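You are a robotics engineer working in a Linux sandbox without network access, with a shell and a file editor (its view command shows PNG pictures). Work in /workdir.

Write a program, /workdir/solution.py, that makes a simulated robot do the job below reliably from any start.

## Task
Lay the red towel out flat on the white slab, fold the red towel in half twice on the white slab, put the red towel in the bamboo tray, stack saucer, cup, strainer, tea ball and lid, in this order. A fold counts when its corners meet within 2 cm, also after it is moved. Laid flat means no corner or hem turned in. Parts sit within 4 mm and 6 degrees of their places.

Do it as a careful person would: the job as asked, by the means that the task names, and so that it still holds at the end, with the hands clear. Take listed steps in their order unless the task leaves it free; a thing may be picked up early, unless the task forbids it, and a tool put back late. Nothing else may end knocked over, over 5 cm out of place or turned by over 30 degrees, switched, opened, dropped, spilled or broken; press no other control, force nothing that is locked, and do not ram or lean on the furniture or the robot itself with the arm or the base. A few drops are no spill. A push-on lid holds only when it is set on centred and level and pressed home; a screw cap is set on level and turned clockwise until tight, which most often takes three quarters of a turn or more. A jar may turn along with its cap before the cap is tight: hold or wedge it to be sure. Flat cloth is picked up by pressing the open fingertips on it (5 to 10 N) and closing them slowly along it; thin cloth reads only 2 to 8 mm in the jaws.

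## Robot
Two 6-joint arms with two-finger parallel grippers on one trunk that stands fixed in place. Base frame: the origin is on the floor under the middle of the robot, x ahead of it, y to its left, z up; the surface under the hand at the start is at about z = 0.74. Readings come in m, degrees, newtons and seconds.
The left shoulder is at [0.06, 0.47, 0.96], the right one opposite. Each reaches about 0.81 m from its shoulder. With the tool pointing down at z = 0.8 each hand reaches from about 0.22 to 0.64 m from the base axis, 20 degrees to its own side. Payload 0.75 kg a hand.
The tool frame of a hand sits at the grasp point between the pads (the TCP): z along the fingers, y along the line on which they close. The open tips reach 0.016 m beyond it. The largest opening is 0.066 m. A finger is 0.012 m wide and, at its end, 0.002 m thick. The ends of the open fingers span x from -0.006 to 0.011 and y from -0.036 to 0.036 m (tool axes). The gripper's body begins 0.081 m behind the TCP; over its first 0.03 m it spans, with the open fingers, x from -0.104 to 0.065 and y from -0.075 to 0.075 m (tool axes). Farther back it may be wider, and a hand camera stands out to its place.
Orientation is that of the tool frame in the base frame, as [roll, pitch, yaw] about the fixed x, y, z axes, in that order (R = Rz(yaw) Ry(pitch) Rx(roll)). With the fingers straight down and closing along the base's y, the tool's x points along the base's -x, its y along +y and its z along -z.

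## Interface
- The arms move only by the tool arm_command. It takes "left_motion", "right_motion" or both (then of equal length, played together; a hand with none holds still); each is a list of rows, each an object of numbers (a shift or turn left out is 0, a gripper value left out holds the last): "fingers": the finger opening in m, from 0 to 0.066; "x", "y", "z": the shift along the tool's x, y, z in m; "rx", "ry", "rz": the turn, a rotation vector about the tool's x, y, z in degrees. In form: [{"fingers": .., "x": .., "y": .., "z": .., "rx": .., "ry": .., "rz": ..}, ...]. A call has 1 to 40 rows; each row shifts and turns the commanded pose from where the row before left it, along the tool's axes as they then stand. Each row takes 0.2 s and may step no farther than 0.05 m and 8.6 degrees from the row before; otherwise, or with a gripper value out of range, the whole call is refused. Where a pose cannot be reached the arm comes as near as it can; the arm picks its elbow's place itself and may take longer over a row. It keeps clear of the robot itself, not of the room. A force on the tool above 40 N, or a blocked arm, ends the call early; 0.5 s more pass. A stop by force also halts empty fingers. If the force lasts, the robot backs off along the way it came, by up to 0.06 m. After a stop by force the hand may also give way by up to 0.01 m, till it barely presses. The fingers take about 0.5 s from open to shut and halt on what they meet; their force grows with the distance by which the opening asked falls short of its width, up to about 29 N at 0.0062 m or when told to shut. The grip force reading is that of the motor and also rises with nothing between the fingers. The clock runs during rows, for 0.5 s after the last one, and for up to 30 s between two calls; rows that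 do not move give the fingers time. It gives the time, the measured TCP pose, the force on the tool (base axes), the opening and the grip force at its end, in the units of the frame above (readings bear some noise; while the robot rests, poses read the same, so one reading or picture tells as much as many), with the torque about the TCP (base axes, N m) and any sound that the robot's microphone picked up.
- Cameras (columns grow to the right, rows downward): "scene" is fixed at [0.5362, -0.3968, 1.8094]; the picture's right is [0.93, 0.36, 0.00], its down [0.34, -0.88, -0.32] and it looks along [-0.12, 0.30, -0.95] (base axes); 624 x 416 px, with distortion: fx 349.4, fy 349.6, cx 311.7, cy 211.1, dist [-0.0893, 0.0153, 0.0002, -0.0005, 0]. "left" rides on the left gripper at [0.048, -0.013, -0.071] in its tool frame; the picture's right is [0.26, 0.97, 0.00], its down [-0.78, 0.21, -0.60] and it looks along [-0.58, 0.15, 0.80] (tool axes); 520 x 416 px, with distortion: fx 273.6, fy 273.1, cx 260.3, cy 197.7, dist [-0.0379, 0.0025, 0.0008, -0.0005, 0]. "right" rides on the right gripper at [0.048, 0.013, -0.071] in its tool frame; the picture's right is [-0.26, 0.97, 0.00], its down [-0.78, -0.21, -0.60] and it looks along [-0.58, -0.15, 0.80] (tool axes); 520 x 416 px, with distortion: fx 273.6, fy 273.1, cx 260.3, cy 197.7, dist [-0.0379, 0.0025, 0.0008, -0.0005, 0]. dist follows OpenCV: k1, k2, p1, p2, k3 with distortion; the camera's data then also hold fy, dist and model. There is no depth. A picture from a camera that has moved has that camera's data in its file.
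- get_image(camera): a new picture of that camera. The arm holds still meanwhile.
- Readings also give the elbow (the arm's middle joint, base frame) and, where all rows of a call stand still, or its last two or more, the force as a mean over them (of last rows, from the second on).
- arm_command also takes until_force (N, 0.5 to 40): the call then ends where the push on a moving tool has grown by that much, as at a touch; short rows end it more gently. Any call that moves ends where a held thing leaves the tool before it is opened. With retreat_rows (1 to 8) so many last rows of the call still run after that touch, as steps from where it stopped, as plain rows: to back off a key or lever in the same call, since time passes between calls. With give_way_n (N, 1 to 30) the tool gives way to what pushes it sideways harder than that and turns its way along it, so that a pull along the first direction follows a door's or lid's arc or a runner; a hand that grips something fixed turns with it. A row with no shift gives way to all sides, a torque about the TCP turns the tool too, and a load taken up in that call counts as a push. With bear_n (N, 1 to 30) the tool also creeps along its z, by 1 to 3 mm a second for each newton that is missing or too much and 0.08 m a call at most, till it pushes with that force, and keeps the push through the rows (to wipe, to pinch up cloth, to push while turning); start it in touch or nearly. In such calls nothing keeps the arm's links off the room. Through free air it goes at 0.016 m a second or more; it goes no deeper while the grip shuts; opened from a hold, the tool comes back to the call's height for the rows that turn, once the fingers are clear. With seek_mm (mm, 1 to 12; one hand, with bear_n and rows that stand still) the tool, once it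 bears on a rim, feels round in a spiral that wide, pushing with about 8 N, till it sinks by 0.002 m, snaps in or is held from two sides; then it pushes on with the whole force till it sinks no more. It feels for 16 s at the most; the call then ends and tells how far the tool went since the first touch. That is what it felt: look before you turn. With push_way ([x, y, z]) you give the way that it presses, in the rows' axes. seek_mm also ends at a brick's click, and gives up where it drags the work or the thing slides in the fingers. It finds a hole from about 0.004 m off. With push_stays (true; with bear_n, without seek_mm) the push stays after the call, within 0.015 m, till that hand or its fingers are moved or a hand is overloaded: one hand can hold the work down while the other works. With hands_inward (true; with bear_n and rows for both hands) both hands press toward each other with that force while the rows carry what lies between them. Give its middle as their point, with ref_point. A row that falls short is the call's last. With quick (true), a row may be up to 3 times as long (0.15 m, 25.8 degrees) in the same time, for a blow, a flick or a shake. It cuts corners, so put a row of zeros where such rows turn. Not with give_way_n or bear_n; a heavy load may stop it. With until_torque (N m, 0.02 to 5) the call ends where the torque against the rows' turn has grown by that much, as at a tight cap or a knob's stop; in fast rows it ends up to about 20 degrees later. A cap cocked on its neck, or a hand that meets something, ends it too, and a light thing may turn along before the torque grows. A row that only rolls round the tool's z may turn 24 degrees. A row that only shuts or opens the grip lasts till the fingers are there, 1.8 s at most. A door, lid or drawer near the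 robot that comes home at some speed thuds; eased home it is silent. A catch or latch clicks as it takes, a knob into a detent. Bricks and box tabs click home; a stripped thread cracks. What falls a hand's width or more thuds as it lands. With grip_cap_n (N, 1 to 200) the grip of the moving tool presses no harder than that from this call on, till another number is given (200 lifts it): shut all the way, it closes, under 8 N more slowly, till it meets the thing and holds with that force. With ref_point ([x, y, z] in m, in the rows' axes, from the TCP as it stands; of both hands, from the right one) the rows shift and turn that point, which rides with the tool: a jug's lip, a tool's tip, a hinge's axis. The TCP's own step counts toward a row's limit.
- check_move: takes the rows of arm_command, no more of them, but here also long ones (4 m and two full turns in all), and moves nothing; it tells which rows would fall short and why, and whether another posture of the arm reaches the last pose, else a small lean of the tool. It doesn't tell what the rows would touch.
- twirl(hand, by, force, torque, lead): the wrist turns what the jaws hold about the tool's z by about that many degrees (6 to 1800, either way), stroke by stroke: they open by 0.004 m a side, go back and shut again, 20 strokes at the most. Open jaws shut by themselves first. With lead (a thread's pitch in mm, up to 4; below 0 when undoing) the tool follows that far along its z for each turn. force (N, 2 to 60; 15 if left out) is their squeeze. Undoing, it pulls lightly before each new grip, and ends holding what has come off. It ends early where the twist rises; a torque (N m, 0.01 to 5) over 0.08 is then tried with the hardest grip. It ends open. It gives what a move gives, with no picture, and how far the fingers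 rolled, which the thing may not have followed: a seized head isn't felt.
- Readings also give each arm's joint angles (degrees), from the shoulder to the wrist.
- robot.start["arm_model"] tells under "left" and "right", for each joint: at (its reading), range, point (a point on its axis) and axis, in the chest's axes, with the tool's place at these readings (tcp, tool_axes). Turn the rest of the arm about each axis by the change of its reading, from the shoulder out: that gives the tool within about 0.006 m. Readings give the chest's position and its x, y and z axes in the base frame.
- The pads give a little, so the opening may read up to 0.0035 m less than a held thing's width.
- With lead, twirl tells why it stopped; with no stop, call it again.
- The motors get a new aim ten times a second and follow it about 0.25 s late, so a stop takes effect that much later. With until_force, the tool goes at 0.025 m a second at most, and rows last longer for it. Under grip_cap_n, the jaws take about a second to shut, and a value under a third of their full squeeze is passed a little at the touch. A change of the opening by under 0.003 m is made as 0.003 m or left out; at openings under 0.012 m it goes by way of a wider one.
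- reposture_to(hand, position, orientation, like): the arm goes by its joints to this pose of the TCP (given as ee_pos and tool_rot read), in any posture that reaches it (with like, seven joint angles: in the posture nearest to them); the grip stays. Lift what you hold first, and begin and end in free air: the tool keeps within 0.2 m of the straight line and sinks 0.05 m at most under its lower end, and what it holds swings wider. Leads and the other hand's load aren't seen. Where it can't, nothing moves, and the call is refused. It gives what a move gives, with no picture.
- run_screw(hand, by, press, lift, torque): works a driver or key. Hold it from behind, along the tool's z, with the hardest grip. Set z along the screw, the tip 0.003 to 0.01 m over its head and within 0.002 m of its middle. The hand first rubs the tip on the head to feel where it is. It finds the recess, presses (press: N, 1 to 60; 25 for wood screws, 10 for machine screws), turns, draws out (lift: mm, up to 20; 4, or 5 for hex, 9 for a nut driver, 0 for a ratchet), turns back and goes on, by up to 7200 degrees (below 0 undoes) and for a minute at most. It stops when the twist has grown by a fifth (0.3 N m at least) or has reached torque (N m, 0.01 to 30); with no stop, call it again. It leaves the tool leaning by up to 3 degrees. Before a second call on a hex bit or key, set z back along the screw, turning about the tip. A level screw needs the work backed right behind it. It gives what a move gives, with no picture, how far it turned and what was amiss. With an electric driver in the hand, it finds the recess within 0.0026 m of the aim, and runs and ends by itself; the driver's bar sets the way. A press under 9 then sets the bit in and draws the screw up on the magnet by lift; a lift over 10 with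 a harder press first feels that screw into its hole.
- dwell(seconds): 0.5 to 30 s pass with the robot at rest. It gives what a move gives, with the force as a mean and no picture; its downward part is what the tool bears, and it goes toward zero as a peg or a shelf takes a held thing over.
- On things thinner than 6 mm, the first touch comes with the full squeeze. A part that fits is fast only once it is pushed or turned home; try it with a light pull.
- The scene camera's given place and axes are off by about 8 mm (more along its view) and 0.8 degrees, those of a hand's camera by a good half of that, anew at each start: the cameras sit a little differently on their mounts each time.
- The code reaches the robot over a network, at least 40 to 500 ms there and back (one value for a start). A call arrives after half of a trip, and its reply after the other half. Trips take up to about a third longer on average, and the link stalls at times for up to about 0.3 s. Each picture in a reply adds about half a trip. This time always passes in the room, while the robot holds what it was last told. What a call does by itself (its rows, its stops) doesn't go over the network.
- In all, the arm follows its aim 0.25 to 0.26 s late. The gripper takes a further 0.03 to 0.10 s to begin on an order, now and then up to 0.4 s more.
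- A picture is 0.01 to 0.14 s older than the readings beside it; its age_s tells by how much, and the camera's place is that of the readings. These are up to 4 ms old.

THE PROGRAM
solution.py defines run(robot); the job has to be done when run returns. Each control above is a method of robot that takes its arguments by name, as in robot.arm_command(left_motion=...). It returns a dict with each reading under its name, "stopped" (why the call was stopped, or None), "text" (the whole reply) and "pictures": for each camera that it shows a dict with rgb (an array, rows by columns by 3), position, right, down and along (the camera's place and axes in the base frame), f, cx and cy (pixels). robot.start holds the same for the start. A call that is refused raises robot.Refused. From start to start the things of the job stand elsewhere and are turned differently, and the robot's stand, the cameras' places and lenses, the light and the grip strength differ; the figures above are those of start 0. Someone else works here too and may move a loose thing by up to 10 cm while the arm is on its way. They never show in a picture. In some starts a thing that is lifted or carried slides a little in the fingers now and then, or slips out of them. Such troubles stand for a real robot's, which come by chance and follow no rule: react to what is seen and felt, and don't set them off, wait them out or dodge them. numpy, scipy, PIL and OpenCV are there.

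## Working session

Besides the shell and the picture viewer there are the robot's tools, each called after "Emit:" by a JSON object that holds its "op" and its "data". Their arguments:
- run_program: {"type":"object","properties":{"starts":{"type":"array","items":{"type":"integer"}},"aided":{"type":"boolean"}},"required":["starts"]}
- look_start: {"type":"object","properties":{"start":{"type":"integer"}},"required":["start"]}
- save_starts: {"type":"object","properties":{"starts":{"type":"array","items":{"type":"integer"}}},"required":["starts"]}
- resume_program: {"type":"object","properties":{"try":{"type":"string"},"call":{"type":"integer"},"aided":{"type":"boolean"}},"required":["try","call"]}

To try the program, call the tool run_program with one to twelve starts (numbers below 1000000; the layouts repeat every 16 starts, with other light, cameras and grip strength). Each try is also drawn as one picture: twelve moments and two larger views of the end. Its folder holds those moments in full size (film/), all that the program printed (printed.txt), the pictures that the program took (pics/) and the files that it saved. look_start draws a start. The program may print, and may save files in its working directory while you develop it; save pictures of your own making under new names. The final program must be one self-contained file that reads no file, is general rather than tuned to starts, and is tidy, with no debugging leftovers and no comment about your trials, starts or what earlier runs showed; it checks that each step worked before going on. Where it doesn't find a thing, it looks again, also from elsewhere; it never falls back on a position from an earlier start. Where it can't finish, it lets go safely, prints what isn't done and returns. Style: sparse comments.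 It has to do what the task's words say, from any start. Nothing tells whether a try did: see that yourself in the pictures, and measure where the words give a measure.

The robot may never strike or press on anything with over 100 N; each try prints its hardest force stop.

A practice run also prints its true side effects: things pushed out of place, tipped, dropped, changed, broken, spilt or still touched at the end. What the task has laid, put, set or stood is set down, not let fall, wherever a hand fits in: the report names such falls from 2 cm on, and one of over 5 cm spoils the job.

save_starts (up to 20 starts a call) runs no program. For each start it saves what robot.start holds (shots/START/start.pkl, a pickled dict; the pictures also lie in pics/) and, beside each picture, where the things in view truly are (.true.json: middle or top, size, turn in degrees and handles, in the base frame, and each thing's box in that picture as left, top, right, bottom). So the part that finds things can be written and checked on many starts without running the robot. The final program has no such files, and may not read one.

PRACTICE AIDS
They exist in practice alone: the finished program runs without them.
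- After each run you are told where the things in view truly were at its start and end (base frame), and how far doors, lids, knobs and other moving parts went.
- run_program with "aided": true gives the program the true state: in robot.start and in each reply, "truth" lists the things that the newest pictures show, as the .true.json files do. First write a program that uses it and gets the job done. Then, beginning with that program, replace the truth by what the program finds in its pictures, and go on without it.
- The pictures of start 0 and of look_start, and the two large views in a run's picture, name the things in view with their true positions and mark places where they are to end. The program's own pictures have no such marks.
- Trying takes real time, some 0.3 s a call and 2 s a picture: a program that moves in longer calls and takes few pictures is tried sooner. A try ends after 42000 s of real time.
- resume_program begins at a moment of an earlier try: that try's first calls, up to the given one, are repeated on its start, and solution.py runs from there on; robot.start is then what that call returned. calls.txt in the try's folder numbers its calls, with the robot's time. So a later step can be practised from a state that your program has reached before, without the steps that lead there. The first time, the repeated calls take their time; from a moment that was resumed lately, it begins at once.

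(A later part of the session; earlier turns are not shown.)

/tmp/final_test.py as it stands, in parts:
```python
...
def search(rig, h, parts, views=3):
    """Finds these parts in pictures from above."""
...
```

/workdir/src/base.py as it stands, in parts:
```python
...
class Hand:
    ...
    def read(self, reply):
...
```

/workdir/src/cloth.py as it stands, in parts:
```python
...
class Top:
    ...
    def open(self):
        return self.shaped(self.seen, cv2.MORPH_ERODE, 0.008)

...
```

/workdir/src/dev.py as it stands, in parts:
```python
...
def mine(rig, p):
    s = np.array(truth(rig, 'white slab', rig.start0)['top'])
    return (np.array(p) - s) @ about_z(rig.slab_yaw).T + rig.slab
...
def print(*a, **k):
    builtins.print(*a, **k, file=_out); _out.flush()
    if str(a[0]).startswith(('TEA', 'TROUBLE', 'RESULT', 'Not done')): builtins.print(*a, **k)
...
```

```bash
cd /workdir; ls old
```

```text
H catch it; low roll pushed the corner 21 mm, steep roll missed.
cloth_v1.py
cloth_v2.py
cloth_v5.py
dev_v1.py
flat_157.py
flat_158.py
flat_v1.py
flat_v161.py
flat_v165.py
flat_v2.py
flat_v3.py
flat_v5.py
flat_v6.py
flat_v7.py
fold_v1.py
fold_v10.py
fold_v11.py
fold_v12.py
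fold_v13.py
fold_v14.py
fold_v15.py
fold_v161.py
fold_v165.py
fold_v2.py
fold_v3.py
fold_v4.py
fold_v5.py
fold_v6.py
fold_v7.py
fold_v8.py
fold_v9.py
main_160.py
ridge_v13.py
ridge_v161.py
tea_v165.py
towel_v1.py
towel_v2.py
towel_v3.py
tray_v1.py
```

```bash
cd /workdir && for n in 172 173 174; do python3 p5.py $n; done 2>&1 | cut -c1-220 | head -70; cat p5.py
```

```text
172 67 pleat [20, 20] dx  3  3 gathered F 17 17 R 24 22 x [1, -1] drift [(13, 8, -3, -5), (13, 12, 1, -4)] gap [23, 32] -
172 67 pleat [20, 20] dx  0  6 gathered F 17 17 R 40 32 x [1, -2] drift [(12, 6, -4, -4), (12, 9, 3, 1)] gap [28, 42] 28
172 68 pleat [22, 22] dx  5  2 gathered F 18 19 R 24 24 x [0, -5] drift [(13, 5, -3, -4), (13, 10, 0, -1)] gap [35, 35] 23
172 69 pleat [22, 22] dx -4 -3 gathered F 17 17 R 21 21 x [1, -3] drift [(13, 7, 3, -6), (13, 8, 2, -1)] gap [28, 36] 18
172 70 pleat [20, 20] dx 16  3 gathered F 18 18 R 24 23 x [1, -3] drift [(13, 6, 0, -3), (13, 12, 0, 0)] gap [26, 26] -
172 72 pleat [23, 21] dx -4 -1 gathered F 19 19 R 21 21 x [-1, -4] drift [(13, 9, -2, -4), (12, 9, 0, -3)] gap [37, 44] 21
172 73 pleat [22, 22] dx  5  5 gathered F 20 19 R 30 30 x [1, -6] drift [(14, 6, -2, -2), (14, 6, -1, 1)] gap [41, 25] -
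172 74 pleat [21, 21] dx  1  2 gathered F 22 21 R 15 15 x [0, -3] drift [(14, 10, -3, -5), (13, 9, 2, 2)] gap [28, 32] 117
172 74 pleat [21, 21] dx  4  6 gathered F 15 14 R 22 23 x [0, 0] drift [(13, 8, -4, -3), (13, 13, 4, 0)] gap [28, 38] 30
172 75 pleat [22, 20] dx  0  2 gathered F 16 17 R 24 23 x [0, -4] drift [(14, 10, -1, -4), (13, 9, -1, 0)] gap [38, 45] 14
172 76 pleat [20, 20] dx  5  4 gathered F 18 16 R 27 26 x [3, 1] drift [(13, 4, 1, -4), (13, 15, 4, 2)] gap [36, 43] 16
172 77 pleat [22, 22] dx -6 -4 gathered F 20 21 R 23 22 x [-1, -2] drift [(12, 9, -2, -4), (13, 9, 1, -4)] gap [28, 41] 32
172 78 pleat [20, 20] dx -5  0 gathered F 16 16 R 24 24 x [1, -3] drift [(14, 10, -2, -4), (14, 11, 4, 0)] gap [40, 40] 19
172 79 pleat [21, 21] dx -3  1 gathered F 18 18 R 18 19 x [-2, -2] drift [(13, 8, -2, -4), (14, 11, 1, -3)] gap [32, 40] 25
173 80 pleat [20, 20] dx -1 -1 gathered F 20 21 R 22 22 x [-2, -1] drift [(13, 9, -4, -3), (14, 10, 5, 0)] gap [31, 36] 12
173 81 pleat [21, 21] dx  3  5 gathered F 20 20 R 30 25 x [-2, -1] drift [(14, 6, -2, -3), (14, 10, 0, -1)] gap [31, 34] 56
173 81 pleat [22, 21] dx  2  2 gathered F 20 18 R 33 33 x [-1, -1] drift [(13, 10, -5, -2), (14, 9, 2, -4)] gap [20, 30] -
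173 81 pleat [21, 20] dx  2  5 gathered F 15 15 R 26 26 x [1, -2] drift [(14, 7, -2, -7), (14, 7, 5, -5)] gap [35, 62] -
173 82 pleat [22, 22] dx  0  4 gathered F 16 15 R 21 21 x [0, -3] drift [(14, 7, -1, -6), (14, 11, 2, -2)] gap [34, 47] 16
173 83 pleat [23, 21] dx -2  3 gathered F 17 18 R 18 19 x [0, -1] drift [(14, 6, -3, -6), (12, 7, 3, 0)] gap [30, 35] 20
173 84 pleat [22, 19] dx  2 -1 gathered F 15 14 R 24 24 x [1, -2] drift [(14, 7, 0, -5), (14, 10, 3, -4)] gap [19, 63] -
173 84 pleat [22, 22] dx -3  4 gathered F 18 18 R 21 22 x [1, -2] drift [(13, 9, 0, -6), (14, 8, 0, -3)] gap [26, 37] -
173 85 pleat [22, 22] dx -3 -15 gathered F 19 19 R 19 19 x [-1, -5] drift [(14, 9, -4, -6), (13, 8, -2, 2)] gap [30, 22] -
173 85 pleat [22, 22] dx  0  2 gathered F 20 19 R 25 25 x [0, -1] drift [(13, 8, -1, -4), (13, 10, 3, 0)] gap [30, 41] 12
173 86 pleat [22, 22] dx  0  5 gathered F 20 21 R 24 24 x [0, -1] drift [(14, 6, -2, -7), (14, 11, 1, 0)] gap [28, 34] -
173 86 pleat [19, 19] dx -5  3 gathered F 19 20 R 19 19 x [-1, -1] drift [(14, 9, -1, -2), (13, 14, 2, 0)] gap [37, 25] 25
173 87 pleat [21, 21] dx  3  2 gathered F 19 18 R 21 22 x [1, -1] drift [(13, 9, -2, -4), (15, 11, 1, -3)] gap [34, 52] 13
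173 88 pleat [21, 19] dx  0  4 gathered F 17 16 R 28 27 x [0, -1] drift [(14, 9, 0, -2), (13, 11, 2, -2)] gap [32, 40] 16
173 89 pleat [22, 20] dx  8  5 gathered F 22 21 R 20 19 x [-1, 0] drift [(14, 7, -3, -4), (14, 12, 1, 0)] gap [23, 28] -
173 90 pleat [22, 22] dx  4  8 gathered F 14 12 R 15 15 x [0, -4] drift [(12, 10, -4, -4), (15, 11, 0, -1)] gap [19, 16] -
173 90 pleat [22, 22] dx  0  7 gathered F 27 22 R 20 21 x [-1, 0] drift [(13, 6, -5, -5), (15, 9, 4, -4)] gap [19, 30] -
173 91 pleat [21, 23] dx -3 -1 gathered F 15 13 R 23 21 x [1, -4] drift [(13, 6, 1, -5), (14, 9, 0, 1)] gap [28, 32] 43
174 100 pleat [20, 20] dx  1  7 gathered F 30 18 R 31 28 x [0, 2] drift [(13, 6, -1, -3), (13, 12, 5, -4)] gap [28, 32] 132
174 100 pleat [20, 20] dx  6  4 gathered F 16 16 R 23 23 x [2, -1] drift [(13, 7, 0, -4), (13, 10, 2, 0)] gap [40, 42] 13
174 101 pleat [22, 22] dx -2  6 gathered F 20 20 R 35 27 x [-1, -3] drift [(13, 8, -4, -4), (14, 7, 0, 0)] gap [39, 34] 50
174 101 pleat [22, 22] dx -3  0 gathered F 15 16 R 36 26 x [-1, -2] drift [(14, 7, 2, -8), (14, 7, 4, 0)] gap [36, 57] 38
174 101 pleat [22, 22] dx  3  3 gathered F 19 17 R 29 29 x [0, -2] drift [(12, 8, -3, -6), (13, 7, 2, -3)] gap [37, 23] 125
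174 102 pleat [20, 20] dx -1  3 gathered F 16 16 R 26 26 x [-1, -1] drift [(13, 6, -2, -6), (14, 9, 3, -1)] gap [33, 36] 13
174 103 pleat [21, 21] dx -3 -1 gathered F 15 16 R 17 18 x [-1, -3] drift [(15, 9, -3, -6), (14, 11, 0, -6)] gap [25, 21] 102
174 103 pleat [21, 21] dx  2 11 gathered F 18 16 R 30 32 x [0, -4] drift [(14, 10, -1, -4), (14, 11, 1, 0)] gap [32, 28] 106
174 103 pleat [21, 21] dx -1  3 gathered F 11 12 R 25 27 x [1, -1] drift [(13, 6, -1, -6), (13, 11, 2, -1)] gap [0, 25] -
174 103 pleat [21, 21] dx -1  2 gathered F 19 19 R 19 20 x [1, -1] drift [(13, 8, -1, -4), (13, 14, -1, -2)] gap [28, 40] 16
174 92 pleat [22, 22] dx -1  1 gathered F 19 20 R 25 25 x [0, 0] drift [(13, 7, -3, -4), (14, 12, 1, 0)] gap [28, 38] 14
174 92 pleat [20, 22] dx -4  0 gathered F 19 18 R 25 25 x [-2, -1] drift [(14, 9, -3, -4), (13, 10, 2, 0)] gap [28, 40] 22
174 93 pleat [22, 22] dx  1  5 gathered F 26 20 R 21 22 x [0, -2] drift [(13, 6, -3, -5), (13, 10, 2, -1)] gap [0, 22] -
174 93 pleat [22, 22] dx -3  2 gathered F 19 19 R 19 20 x [0, -2] drift [(12, 10, -1, -4), (14, 10, 2, -3)] gap [27, 31] 48
174 94 pleat [22, 22] dx  5  5 gathered F 16 14 R 26 26 x [0, 0] drift [(13, 8, -3, -3), (12, 10, 5, -1)] gap [28, 37] 20
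174 94 pleat [22, 22] dx -5  3 gathered F 19 20 R 28 27 x [0, -1] drift [(14, 10, -4, -4), (14, 12, 3, 2)] gap [35, 33] 31
174 94 pleat [20, 22] dx  4  5 gathered F 19 18 R 22 22 x [-1, -3] drift [(13, 10, -4, -5), (14, 9, 3, -3)] gap [33, 37] 22
174 96 pleat [22, 22] dx  2  7 gathered F 17 18 R 27 28 x [0, -2] drift [(13, 9, -3, -3), (13, 11, 4, 1)] gap [19, 23] 157
174 96 pleat [22, 22] dx  6  5 gathered F 18 17 R 23 23 x [-2, -4] drift [(14, 10, -4, 0), (14, 11, 1, -4)] gap [32, 22] 127
174 96 pleat [22, 22] dx  3  3 gathered F 17 15 R 34 33 x [0, -4] drift [(14, 6, -1, -2), (14, 10, 2, 0)] gap [38, 36] 19
174 97 pleat [21, 21] dx  1  3 gathered F 29 32 R 22 21 x [0, -1] drift [(14, 7, -3, -4), (14, 10, 1, -3)] gap [18, 32] 225
174 97 pleat [21, 23] dx  6  4 gathered F 22 22 R 21 21 x [2, -2] drift [(13, 9, 1, -4), (14, 11, 1, -3)] gap [23, 23] 152
174 98 pleat [22, 22] dx  1  0 gathered F 17 17 R 39 37 x [0, 1] drift [(13, 8, -8, -3), (14, 11, 6, 2)] gap [19, 22] 293
174 99 pleat [22, 22] dx  6  4 gathered F 18 12 R 32 29 x [0, -4] drift [(13, 8, -2, -7), (12, 8, 2, -3)] gap [0, 23] -
174 99 pleat [22, 22] dx -1  3 gathered F 17 15 R 25 26 x [0, -4] drift [(12, 8, -3, -2), (14, 6, 2, -3)] gap [34, 22] 119
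174 99 pleat [22, 22] dx  1  2 gathered F 15 16 R 24 23 x [-1, -1] drift [(14, 5, -4, -4), (13, 11, 3, -2)] gap [41, 57] 17
import sys,glob,re,numpy as np
for pat in sys.argv[1:]:
  for f in sorted(glob.glob(f'runs/{pat}_start*/mine.txt')):
    L=open(f).read().split('\n'); pl=None
    for i,l in enumerate(L):
        if l.startswith('pinched'): last=l.split()[-2:]
        if l.startswith('spun'):
            j=next((k for k in range(i,len(L)) if L[k].startswith('pinched')),None)
            if not j: continue
            g=lambda l:np.array(eval(re.search(r'(\[\[.*?\]\])',l)[1]))
            fl=[x for x in L[:i] if x.startswith('flat t')][-1]; top=[k for k in range(4) if g(fl)[k,0]<0]; c=g(l); p=g(L[j])
            o=[next(k for k in range(4) if (k in top)==t and (c[k,0]>0)==fr) for t,fr in ((1,1),(0,1),(1,0),(0,0))]
            d=(abs(c[:,0])-abs(p[:,0]))[o]
            dn=[re.search(r'\[(.*?)\]',x)[1].split() for x in L[i:j] if x.startswith('   down')]
            if not any('drifted' in x for x in L[i:j]): continue
            dr=[x for x in L[i:j] if 'drifted' in x][-1]; dr=re.findall(r'\(([\d.]+), np.float64\(([-\d.]+)\), array\(\[(.*?)\]',dr)
            res=next((x for x in L[j:] if x.startswith(('laid','flat t'))),'')
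            print(f[5:8],f[14:-9],'pleat',[int(float(v)*1e4) for v in last],'dx %2d %2d'%(c[o[0],0]-c[o[1],0],c[o[2],0]-c[o[3],0]),'gathered F %2d %2d R %2d %2d'%tuple(d),'x',[round(float(v[0])) for v in dn],'drift',[(round(float(a)*1e3),round(float(b)),round(float(v.split(',')[0])),round(float(v.split(',')[1]))) for a,b,v in dr],'gap',[int(float(v)*1e4) for v in L[j].split()[-2:]],res.split('all')[1].split()[0] if res.startswith('laid') else '-')
```

```bash
cd /workdir && cat > p6.py <<'E'
import sys,glob,re,numpy as np
R=[]
for pat in sys.argv[1:]:
  for f in sorted(glob.glob(f'runs/{pat}_start*/mine.txt')):
    L=open(f).read().split('\n')
    for i,l in enumerate(L):
        if l.startswith('spun'):
            j=next((k for k in range(i,len(L)) if L[k].startswith('pinched')),None)
            if not j or not any('drifted' in x for x in L[i:j]): continue
            g=lambda l:np.array(eval(re.search(r'(\[\[.*?\]\])',l)[1]))
            fl=[x for x in L[:i] if x.startswith('flat t')][-1]; top=[k for k in range(4) if g(fl)[k,0]<0]; c=g(l); p=g(L[j])
            o=[next(k for k in range(4) if (k in top)==t and (c[k,0]>0)==fr) for t,fr in ((1,1),(0,1),(1,0),(0,0))]
            d=(abs(c[:,0])-abs(p[:,0]))[o]; c=c[o]
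            dn=np.array([[float(v) for v in re.search(r'\[(.*?)\]',x)[1].split()] for x in L[i:j] if x.startswith('   down')])
            tl=[int(x.split()[-1]) for x in L[i:j] if x.startswith('   down')]
            res=next((x for x in L[j:] if x.startswith(('laid','flat t'))),'')
            gaps=[int(float(v)*1e4) for v in L[j].split()[-2:]]
            R.append((f[5:8]+' '+f[14:-9],(c[0,0]+c[2,0])/2-dn[1,0],(c[1,0]+c[3,0])/2-dn[1,0],(c[0,1]+c[2,1])/2-dn[1,1],(c[1,1]+c[3,1])/2-dn[1,1],c[0,1]-c[2,1],dn[0,2],dn[1,2],*tl[:2],d[0]+d[2],d[1]+d[3],*gaps,res.split('all')[1].split()[0] if res.startswith('laid') else '-'))
for r in sorted(R,key=lambda r:r[1]): print('%-8s top %5.1f bot %5.1f  hem %4.0f %4.0f rot %3d z %4.1f %4.1f tilt %d %d gather %d %d gap %d %d  %s'%r)
E
python3 p6.py 172 173 174
```

```text
174 98   top -34.2 bot -34.7  hem   72   74 rot -130 z  3.7  1.0 tilt 32 32 gather 56 54 gap 19 22  293
174 92   top  -1.9 bot   0.1  hem   65   65 rot  -6 z  1.3  2.2 tilt 32 32 gather 44 43 gap 28 40  22
172 76   top  -0.7 bot  -5.2  hem   68   68 rot   3 z  4.1  1.2 tilt 33 32 gather 45 42 gap 36 43  16
174 92   top  -0.4 bot  -0.4  hem   66   67 rot   0 z  3.4  0.1 tilt 32 32 gather 44 45 gap 28 38  14
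173 86   top  -0.3 bot   0.7  hem   67   65 rot  -3 z  1.2  1.0 tilt 32 32 gather 38 39 gap 37 25  25
172 77   top   0.3 bot   5.3  hem   68   69 rot  -4 z  0.4  3.2 tilt 32 30 gather 43 43 gap 28 41  32
174 100  top   0.3 bot  -3.7  hem   65   65 rot   1 z  4.0  2.0 tilt 33 32 gather 61 46 gap 28 32  132
174 102  top   0.3 bot  -0.7  hem   66   68 rot  -4 z  6.4  5.8 tilt 32 31 gather 42 42 gap 33 36  13
173 85   top   0.4 bot  -0.6  hem   65   66 rot   1 z  3.3  4.0 tilt 32 32 gather 45 44 gap 30 41  12
172 79   top   0.8 bot   1.8  hem   68   67 rot   3 z  1.3  2.4 tilt 32 32 gather 36 37 gap 32 40  25
172 69   top   1.4 bot   4.9  hem   64   67 rot  -1 z  7.1  7.5 tilt 32 32 gather 38 38 gap 28 36  18
172 70   top   1.4 bot  -8.1  hem   67   58 rot   1 z  7.7  3.1 tilt 33 32 gather 42 41 gap 26 26  -
173 88   top   1.7 bot  -0.3  hem   66   65 rot   0 z  1.1  2.2 tilt 32 28 gather 45 43 gap 32 40  16
174 99   top   1.7 bot   0.2  hem   66   66 rot   1 z  8.6  3.1 tilt 33 32 gather 39 39 gap 41 57  17
172 72   top   1.7 bot   4.2  hem   64   66 rot   2 z -0.2  8.5 tilt 32 26 gather 40 40 gap 37 44  21
174 101  top   1.8 bot   3.3  hem   63   63 rot  -1 z  5.1  9.4 tilt 32 31 gather 51 42 gap 36 57  38
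172 67   top   1.8 bot  -1.2  hem   66   67 rot  -3 z  6.2  2.5 tilt 33 32 gather 41 39 gap 23 32  -
174 97   top   1.8 bot  -0.2  hem   62   63 rot  -7 z  2.6  4.1 tilt 32 32 gather 51 53 gap 18 32  225
173 84   top   1.9 bot   1.4  hem   67   67 rot   3 z -0.2  4.8 tilt 32 32 gather 39 40 gap 26 37  -
174 94   top   2.0 bot  -3.0  hem   64   67 rot  -5 z  4.0  2.7 tilt 33 32 gather 42 40 gap 28 37  20
172 78   top   2.1 bot   4.6  hem   64   66 rot   1 z  0.6  3.8 tilt 32 32 gather 40 40 gap 40 40  19
173 87   top   2.1 bot  -0.4  hem   69   68 rot  -1 z  1.5  1.9 tilt 32 32 gather 40 40 gap 34 52  13
173 80   top   2.4 bot   3.4  hem   63   65 rot  -2 z  0.2  5.2 tilt 32 32 gather 42 43 gap 31 36  12
174 103  top   2.4 bot   1.4  hem   65   67 rot  -6 z  5.3  3.9 tilt 32 32 gather 36 39 gap 0 25  -
174 103  top   2.4 bot   1.9  hem   66   66 rot  -2 z  1.4  3.2 tilt 32 32 gather 38 39 gap 28 40  16
172 74   top   2.6 bot  -2.4  hem   67   65 rot   2 z  3.6  1.4 tilt 32 32 gather 37 37 gap 28 38  30
173 81   top   2.6 bot   0.6  hem   71   70 rot  -2 z  2.4  2.8 tilt 32 32 gather 53 51 gap 20 30  -
173 89   top   2.6 bot  -3.9  hem   67   68 rot  -2 z  8.3  0.8 tilt 33 32 gather 42 40 gap 23 28  -
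174 100  top   2.6 bot  -2.4  hem   66   66 rot   4 z  7.5  1.6 tilt 33 32 gather 39 39 gap 40 42  13
174 101  top   2.6 bot  -0.4  hem   64   67 rot   1 z  2.2  4.0 tilt 32 29 gather 48 46 gap 37 23  125
173 83   top   2.8 bot   2.3  hem   65   65 rot   2 z  5.9  5.9 tilt 32 32 gather 35 37 gap 30 35  20
173 91   top   2.8 bot   4.8  hem   65   64 rot   2 z  5.8  5.6 tilt 33 32 gather 38 34 gap 28 32  43
173 81   top   2.9 bot  -1.1  hem   67   67 rot   1 z  9.0  2.0 tilt 33 32 gather 50 45 gap 31 34  56
174 93   top   2.9 bot   3.4  hem   66   66 rot  -3 z  0.1  3.1 tilt 32 30 gather 38 39 gap 27 31  48
174 93   top   3.1 bot   0.1  hem   64   66 rot  -2 z  9.3  5.4 tilt 33 31 gather 47 42 gap 0 22  -
174 94   top   3.1 bot   4.1  hem   64   65 rot  -2 z  1.5  4.0 tilt 32 32 gather 47 47 gap 35 33  31
173 85   top   3.3 bot  12.3  hem   63   55 rot   1 z  2.0  6.9 tilt 32 32 gather 38 38 gap 30 22  -
174 103  top   3.4 bot   5.4  hem   66   69 rot  -4 z  2.1  3.9 tilt 32 32 gather 32 34 gap 25 21  102
173 84   top   3.5 bot   3.0  hem   67   68 rot  -3 z  2.1  3.3 tilt 32 32 gather 39 38 gap 19 63  -
174 97   top   3.5 bot  -1.5  hem   66   64 rot   2 z  4.5  3.9 tilt 33 32 gather 43 43 gap 23 23  152
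173 86   top   4.2 bot   1.7  hem   69   66 rot  -4 z  5.4  0.4 tilt 32 28 gather 44 45 gap 28 34  -
172 74   top   4.3 bot   2.8  hem   64   63 rot   1 z  0.0  6.8 tilt 32 32 gather 37 36 gap 28 32  117
172 67   top   4.4 bot   1.4  hem   63   64 rot   2 z  7.6  5.9 tilt 33 32 gather 57 49 gap 28 42  28
173 81   top   4.4 bot   0.9  hem   68   68 rot   2 z  4.7  6.0 tilt 32 32 gather 41 41 gap 35 62  -
174 101  top   4.9 bot   2.9  hem   65   66 rot   3 z  1.5  5.7 tilt 32 28 gather 55 47 gap 39 34  50
174 99   top   4.9 bot   3.9  hem   64   64 rot   1 z -0.0  8.5 tilt 32 32 gather 42 41 gap 34 22  119
173 90   top   5.0 bot   1.5  hem   64   68 rot  -3 z  5.8  3.4 tilt 33 32 gather 47 43 gap 19 30  -
174 96   top   5.4 bot   0.9  hem   65   64 rot  -5 z  1.0  9.0 tilt 32 32 gather 44 46 gap 19 23  157
172 75   top   5.5 bot   4.5  hem   68   68 rot  -1 z -0.7  6.1 tilt 32 32 gather 40 40 gap 38 45  14
174 96   top   5.5 bot   2.5  hem   66   68 rot  -2 z  9.8  4.1 tilt 33 32 gather 51 48 gap 38 36  19
173 82   top   5.8 bot   3.8  hem   67   68 rot   2 z  2.9  3.0 tilt 32 32 gather 37 36 gap 34 47  16
172 68   top   6.6 bot   3.1  hem   68   68 rot   1 z 10.6  8.4 tilt 33 32 gather 42 43 gap 35 35  23
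174 94   top   6.9 bot   2.4  hem   65   66 rot  -2 z  1.5  7.3 tilt 32 32 gather 41 40 gap 33 37  22
174 103  top   8.0 bot   1.5  hem   66   66 rot  -1 z  0.1  4.9 tilt 32 32 gather 48 48 gap 32 28  106
172 73   top   8.3 bot   3.3  hem   64   62 rot  -1 z  7.7  6.5 tilt 33 32 gather 50 49 gap 41 25  -
174 99   top   8.5 bot   3.5  hem   66   68 rot  -2 z  3.4  6.1 tilt 32 32 gather 50 41 gap 0 23  -
174 96   top   8.6 bot   3.1  hem   66   65 rot   2 z  1.1  6.2 tilt 32 32 gather 41 40 gap 32 22  127
173 90   top   9.1 bot   3.1  hem   62   64 rot   3 z  1.0  4.0 tilt 32 32 gather 29 27 gap 19 16  -
```

```bash
cd /workdir && cat > p7.py <<'E'
import sys,glob,re,numpy as np
R=[]
for pat in sys.argv[1:]:
  for f in sorted(glob.glob(f'runs/{pat}_start*/mine.txt')):
    L=open(f).read().split('\n')
    for i,l in enumerate(L):
        if l.startswith('spun'):
            j=next((k for k in range(i,len(L)) if L[k].startswith('pinched')),None)
            if not j or not any('drifted' in x for x in L[i:j]): continue
            g=lambda l:np.array(eval(re.search(r'(\[\[.*?\]\])',l)[1]))
            fl=[x for x in L[:i] if x.startswith('flat t')][-1]; top=[k for k in range(4) if g(fl)[k,0]<0]; c=g(l); p=g(L[j])
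            o=[next(k for k in range(4) if (k in top)==t and (c[k,0]>0)==fr) for t,fr in ((1,1),(0,1),(1,0),(0,0))]
            d=(abs(c[:,0])-abs(p[:,0]))[o]; c=c[o]
            if abs(c[0,1]-c[2,1])>30: continue
            dn=np.array([[float(v) for v in re.search(r'\[(.*?)\]',x)[1].split()] for x in L[i:j] if x.startswith('   down')])
            dr=[x for x in L[i:j] if 'drifted' in x][-1]; dr=re.findall(r'\(([\d.]+), np.float64\(([-\d.]+)\), array\(\[(.*?)\]',dr)
            dr=np.array([[float(a)*1e3,float(b),*map(float,v.split(','))] for a,b,v in dr])
            res=next((x for x in L[j:] if x.startswith(('laid','flat t'))),'')
            gaps=[int(float(v)*1e4) for v in L[j].split()[-2:]]
            laid=float(res.split('all')[1].split()[0]) if res.startswith('laid') else np.nan
            R.append(dict(top=(c[0,0]+c[2,0])/2,bot=(c[1,0]+c[3,0])/2,dx=(c[0,0]+c[2,0]-c[1,0]-c[3,0])/2,hem=(c[0,1]+c[2,1])/2,hd=(c[0,1]+c[2,1]-c[1,1]-c[3,1])/2,rot=c[0,1]-c[2,1],lenT=c[0,0]-c[2,0],lenB=c[1,0]-c[3,0],
              Lx=dn[0,0],Ly=dn[0,1],Lz=dn[0,2],Rx=dn[1,0],Ry=dn[1,1],Rz=dn[1,2],LF=dr[0,1],RF=dr[1,1],eLx=dr[0,2],eRx=dr[1,2],eLy=dr[0,3],eRy=dr[1,3],eLz=dr[0,4],eRz=dr[1,4],gl=gaps[0],gr=gaps[1],laid=laid,rel=(c[0,0]+c[2,0])/2-dn[1,0],rel2=(c[0,0]+c[2,0])/2-dr[1,2],tw=dr[1,2]-dr[0,2]-dn[1,0]+dn[0,0],ten=dr[1,3]-dr[0,3]-dn[1,1]+dn[0,1],ok=(35<=gaps[1]<=58)*(gaps[0]>=26)*1.0))
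ok=np.array([r['ok'] for r in R])>0; print(ok.sum(),len(ok))
for k in R[0]:
    v=np.array([r[k] for r in R],float); a,b=v[ok],v[~ok]
    print('%5s ok %6.1f±%4.1f bad %6.1f±%4.1f t %5.1f'%(k,np.nanmean(a),np.nanstd(a),np.nanmean(b),np.nanstd(b),(np.nanmean(a)-np.nanmean(b))/np.sqrt(np.nanvar(a)/len(a)+np.nanvar(b)/len(b)+1e-9)))
E
python3 p7.py 172 173 174
```

```text
27 57
  top ok    0.5± 1.6 bad    1.8± 1.8 t  -2.8
  bot ok   -0.5± 1.7 bad   -0.7± 2.8 t   0.4
   dx ok    1.0± 2.7 bad    2.5± 3.4 t  -1.8
  hem ok   65.6± 1.2 bad   65.5± 1.3 t   0.2
   hd ok   -0.5± 1.2 bad    0.3± 2.6 t  -1.5
  rot ok   -0.1± 2.6 bad   -1.1± 2.7 t   1.3
 lenT ok  391.4± 2.1 bad  390.7± 2.5 t   1.2
 lenB ok  393.6± 1.8 bad  392.5± 4.3 t   1.3
   Lx ok   -0.0± 1.1 bad   -0.1± 0.8 t   0.2
   Ly ok    1.0± 1.5 bad    1.1± 1.6 t  -0.2
   Lz ok    3.6± 3.2 bad    3.6± 2.8 t   0.0
   Rx ok   -1.8± 1.5 bad   -2.2± 1.5 t   1.0
   Ry ok   -0.2± 1.0 bad   -0.0± 1.3 t  -0.6
   Rz ok    4.3± 2.4 bad    4.3± 2.1 t  -0.1
   LF ok    7.6± 1.6 bad    8.0± 1.6 t  -0.9
   RF ok   10.1± 1.8 bad    9.9± 1.9 t   0.5
  eLx ok   -1.8± 1.8 bad   -2.4± 1.5 t   1.4
  eRx ok    2.1± 1.6 bad    1.6± 1.6 t   1.3
  eLy ok   -4.3± 1.3 bad   -4.2± 1.7 t  -0.2
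  eRy ok   -1.1± 1.4 bad   -1.6± 2.2 t   1.2
  eLz ok   -0.7± 0.7 bad   -0.3± 0.5 t  -2.1
  eRz ok    0.1± 0.8 bad    0.3± 1.0 t  -0.7
   gl ok   32.6± 4.4 bad   25.2±10.5 t   3.5
   gr ok   41.2± 5.9 bad   29.5±10.0 t   5.4
 laid ok   19.6± 6.5 bad  100.9±53.3 t  -8.3
  rel ok    2.3± 2.2 bad    4.0± 2.4 t  -2.7
 rel2 ok   -1.6± 2.0 bad    0.2± 2.2 t  -3.2
   tw ok    5.7± 1.9 bad    6.1± 1.9 t  -0.8
  ten ok    4.4± 2.2 bad    3.7± 2.4 t   1.2
   ok ok    1.0± 0.0 bad    0.0± 0.0 t 31622.8
```

```bash
cd /workdir && cat d3.py; for n in 173 174; do T=laid,steered,FOLD2,FOLD3 python3 d3.py $n; done 2>&1 | cut -c1-250 | head -60
```

```text
import sys,glob,re,numpy as np
rows={}
for pat in sys.argv[1:]:
  for f in sorted(glob.glob(f'runs/{pat}_start*/mine.txt')):
    ev=[]
    for l in open(f):
        m=re.match(r'(\w+) t=\d+ pairs.* all (\d+) (\[\[.*?\]\])(.*)',l)
        if m: ev.append((m[1],int(m[2]),np.array(eval(m[3])),m[4]))
    idx=[i for i,e in enumerate(ev) if e[0]=='spun']+[len(ev)]
    for a,b in zip(idx,idx[1:]):
        E=ev[a:b]; E=E[:next((i for i,e in enumerate(E) if e[0]=='flat'),len(E))]
        if not any(e[0].startswith('laid') for e in E): continue
        c=E[0][2]; front=[i for i in range(4) if c[i,0]>0]
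        fl=[e for e in ev[:a] if e[0]=='flat']
        if fl: top=[i for i in range(4) if fl[-1][2][i,0]<0]
        else: top=[0,1] if c[0,2]+c[1,2]>c[2,2]+c[3,2] else [2,3]
        o=[next(i for i in range(4) if (i in top)==t and (i in front)==fr) for t,fr in ((1,1),(0,1),(0,0),(1,0))]
        n=0
        for e in E:
            tag=e[0]
            if tag=='FOLD': n+=1; tag+=str(n)
            p=e[2][o]
            rows.setdefault(tag,[]).append((f[5:8]+'s'+f[14:-9],p,e[1],e[3]))
import os
for tag,R in rows.items():
    if os.environ.get('T') and tag not in os.environ['T'].split(','): continue
    P=np.array([r[1] for r in R],float)
    print('==',tag,'x',P[:,:,0].mean(0).round(),'y',P[:,:,1].mean(0).round(),'z',P[:,:,2].mean(0).round(),'all',[r[2] for r in R])
    if os.environ.get('T'):
        for r in R: print('  ',r[0],' '.join(''.join('%5d'%v for v in r[1][:,k])+' |' for k in range(3)),r[2],r[3][:90])
== laid x [-170. -183. -184. -172.] y [65. 58. 61. 72.] z [1. 3. 5. 6.] all [12, 56, 16, 20, 12, 25, 13, 16, 43]
   173s80  -164 -173 -174 -173 |    75   72   73   74 |     1    4    6    9 | 12  hands [-5, -50, 15] [-1, 49, 19] 0.0036 0.0031
   173s81  -176 -186 -188 -148 |    67   62   62  101 |     1    2    3    1 | 56  hands [-7, -53, 18] [-10, 47, 17] 0.0032 0.0032
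   173s82  -167 -179 -175 -167 |    71   64   67   70 |     1    1   13   11 | 16  hands [-4, -54, 20] [-1, 47, 19] 0.0032 0.0041
   173s83  -168 -186 -187 -183 |    55   46   53   52 |     1    1    1   10 | 20  hands [-3, -60, 19] [-7, 41, 18] 0.0028 0.003
   173s85  -171 -178 -182 -177 |    64   64   62   60 |     1    2    2    6 | 12  hands [-6, -57, 18] [-4, 46, 19] 0.003 0.0033
   173s86  -171 -189 -187 -174 |    62   55   60   75 |     3    5    5    6 | 25  hands [-8, -55, 16] [-4, 45, 17] 0.0037 0.0022
   173s87  -169 -178 -180 -173 |    68   60   60   65 |     1    1    4    6 | 13  hands [-4, -56, 18] [-5, 45, 18] 0.0034 0.0043
   173s88  -174 -183 -183 -174 |    62   57   63   70 |     1    7    8    8 | 16  hands [-3, -56, 17] [-6, 44, 19] 0.0029 0.0034
   173s91  -173 -199 -197 -176 |    64   40   48   77 |     1    2    1    1 | 43  hands [-5, -58, 17] [0, 50, 16] 0.0027 0.0023
== steered x [-162. -176. -178. -167.] y [64. 57. 60. 70.] z [1. 3. 5. 6.] all [13, 52, 15, 19, 17, 26, 16, 14, 48]
   173s80  -157 -166 -169 -168 |    78   76   78   78 |     1    4    6    9 | 13  hands [-4, -58, 9] [-1, 41, 13] 0.0032 0.0031
   173s81  -153 -166 -171 -128 |    89   85   85  115 |     1    2    4    1 | 52  hands [-9, -54, 8] [2, 42, 12] 0.0032 0.0031
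   173s82  -158 -172 -168 -162 |    86   81   83   85 |     1    1   12   11 | 15  hands [-11, -48, 10] [2, 49, 12] 0.0031 0.0041
   173s83  -160 -177 -178 -176 |    52   44   52   50 |     1    1    1    9 | 19  hands [-1, -56, 11] [2, 42, 13] 0.0028 0.003
   173s85  -165 -174 -182 -179 |    46   45   41   39 |     1    3    1    4 | 17  hands [-2, -58, 9] [-1, 38, 14] 0.003 0.0033
   173s86  -168 -186 -185 -175 |    52   46   52   70 |     2    4    5    6 | 26  hands [-9, -52, 8] [2, 42, 10] 0.0034 0.0022
   173s87  -163 -173 -176 -173 |    63   55   55   57 |     1    1    4    6 | 16  hands [-4, -53, 12] [1, 41, 12] 0.0032 0.0042
   173s88  -162 -173 -175 -167 |    67   62   69   74 |     1    5    7    8 | 14  hands [-8, -53, 9] [0, 42, 11] 0.0029 0.0036
   173s91  -176 -198 -197 -178 |    43   18   28   62 |     1    2    1    1 | 48  hands [-2, -58, 9] [-1, 43, 14] 0.0027 0.0021
== FOLD2 x [-94. -97. -98. -94.] y [67. 65. 67. 67.] z [ 7.  8. 11. 15.] all [8, 14, 10, 6, 7]
   173s80   -95  -98  -99  -98 |    66   65   66   65 |     7   10   11   14 | 8 
   173s82   -92  -99  -95  -90 |    69   66   67   68 |     7    7   18   18 | 14 
   173s83   -94  -97  -97  -93 |    64   62   69   67 |     7    8    8   16 | 10 
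   173s85   -97  -98 -100  -95 |    67   67   67   66 |     7    8   10   13 | 6 
   173s87   -92  -95  -97  -95 |    70   66   66   67 |     7    8   10   12 | 7 
== laid x [-165. -185. -198. -176.] y [67. 12. 14. 73.] z [1. 4. 6. 8.] all [132, 13, 50, 38, 125, 13, 102, 106, 16, 14, 22, 48, 20, 31, 22, 157, 127, 19, 225, 152, 293, 119, 17]
   174s100  -168 -212 -219 -171 |    76  -39  -46   70 |     1    1    1    8 | 132  hands [-8, -55, 18] [-5, 46, 15] 0.0026 0.002
   174s100  -169 -176 -179 -175 |    69   61   72   71 |     1    2    3   10 | 13  hands [-5, -57, 18] [-2, 45, 18] 0.0036 0.0036
   174s101  -165 -179 -193 -164 |    71   67   39   79 |     1    1    1    3 | 50  hands [-5, -56, 20] [-1, 47, 19] 0.0034 0.0024
   174s101  -153 -179 -182 -169 |    40   52   51   73 |     1    1   12    8 | 38  hands [1, -56, 21] [-7, 48, 20] 0.0032 0.0046
   174s101  -167 -211 -217 -181 |    70  -48   -3   64 |     1    7    5    1 | 125  hands [-7, -58, 15] [-1, 44, 20] 0.0039 0.0024
   174s102  -166 -176 -178 -175 |    68   69   71   70 |     1    3    4    9 | 13  hands [-8, -54, 19] [-4, 48, 19] 0.003 0.0026
   174s103  -162 -212 -215 -182 |    70  -11  -18   69 |     1    3    1    1 | 102  hands [-4, -58, 18] [-2, 46, 19] 0.0023 0.0021
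   174s103  -171 -183 -212 -176 |    63  -43  -25   60 |     1    1    6   10 | 106  hands [-5, -55, 17] [0, 45, 17] 0.0029 0.0023
   174s103  -161 -173 -175 -173 |    79   75   73   75 |     2    1    6   12 | 16  hands [-9, -55, 16] [-3, 47, 18] 0.0032 0.0032
   174s92  -165 -173 -177 -167 |    76   72   74   82 |     1    3    6   10 | 14  hands [-9, -54, 18] [-4, 46, 17] 0.0027 0.0027
   174s92  -161 -170 -181 -169 |    79   77   69   85 |     2    3    1   10 | 22  hands [-7, -51, 20] [0, 49, 18] 0.0027 0.0032
   174s93  -145 -184 -184 -170 |    95   67   70   78 |     1    1    2   11 | 48  hands [-7, -52, 16] [-4, 47, 17] 0.0025 0.0027
   174s94  -166 -183 -185 -175 |    68   59   69   74 |     1    4    4    6 | 20  hands [-4, -55, 16] [-4, 47, 18] 0.0026 0.0033
   174s94  -181 -188 -194 -181 |    57   58   30   58 |     1    3   11    4 | 31  hands [-2, -51, 18] [-2, 48, 16] 0.0037 0.0022
   174s94  -173 -181 -181 -171 |    66   66   69   70 |     1    8   17   22 | 22  hands [-6, -52, 17] [-7, 48, 18] 0.0033 0.0033
   174s96  -176 -196 -227 -180 |    67   10  -81   69 |     3   17    1    4 | 157  hands [-6, -50, 18] [-9, 53, 17] 0.0019 0.0023
   174s96  -163 -214 -215 -171 |    78  -34  -37   68 |     1    1   14    9 | 127  hands [-5, -55, 19] [-1, 44, 20] 0.0029 0.0022
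   174s96  -176 -189 -193 -188 |    72   68   64   65 |     1    7    7    8 | 19  hands [-11, -51, 15] [-9, 49, 17] 0.0041 0.0029
   174s97  -168 -208 -210 -180 |    78 -144 -104   79 |     1    3    1    5 | 225  hands [-6, -52, 19] [0, 47, 10] 0.0021 0.0024
   174s97  -177 -184 -212 -178 |    58  -39  -85   62 |     1   11    1   18 | 152  hands [-1, -52, 20] [-1, 47, 16] 0.0024 0.0024
   174s98  -115 -143 -214 -196 |     4 -170  -69  119 |     1    4   11    2 | 293  hands [-4, -55, 19] [2, 46, 12] 0.0019 0.0022
   174s99  -172 -169 -220 -174 |    60  -52  -31   67 |     1    1    9   10 | 119  hands [-8, -55, 19] [-1, 48, 16] 0.0031 0.0022
   174s99  -171 -180 -184 -178 |    67   62   59   64 |     1    2    7   12 | 17  hands [-5, -54, 17] [-5, 47, 17] 0.0038 0.0038
== steered x [-159. -181. -195. -171.] y [62.  8. 10. 70.] z [2. 4. 5. 8.] all [134, 14, 72, 45, 126, 19, 101, 107, 18, 19, 27, 48, 20, 35, 21, 157, 129, 19, 227, 152, 324, 117, 19]
   174s100  -158 -206 -213 -163 |    74  -41  -49   65 |     1    1    1    8 | 134  hands [-2, -55, 12] [1, 44, 11] 0.0024 0.002
   174s100  -163 -169 -177 -172 |    60   52   63   61 |     1    3    1    7 | 14  hands [-4, -55, 11] [1, 40, 12] 0.0036 0.0036
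   174s101  -161 -175 -190 -150 |    68   64   36   96 |     3    3    1    1 | 72  hands [-9, -50, 13] [3, 46, 12] 0.0033 0.0024
   174s101  -141 -168 -174 -160 |    40   55   54   81 |     1    1   11    3 | 45  hands [-3, -54, 11] [1, 42, 12] 0.0032 0.0044
   174s101  -162 -203 -211 -178 |    65  -55  -11   55 |     1    7    4    1 | 126  hands [-2, -55, 10] [-1, 46, 13] 0.0036 0.0023
   174s102  -155 -166 -174 -173 |    61   62   63   63 |     1    2    1    8 | 19  hands [-5, -53, 9] [1, 39, 10] 0.003 0.0026
   174s103  -158 -208 -212 -176 |    69  -11  -17   71 |     1    3    1    1 | 101  hands [-3, -54, 11] [2, 46, 12] 0.0023 0.0021
   174s103  -169 -184 -213 -173 |    66  -39  -22   66 |     1    1    6    9 | 107  hands [-10, -51, 10] [-1, 46, 13] 0.0027 0.0021
   174s103  -164 -175 -180 -178 |    57   52   49   51 |     2    1    5   10 | 18  hands [-6, -56, 8] [-3, 40, 14] 0.0027 0.0034
```

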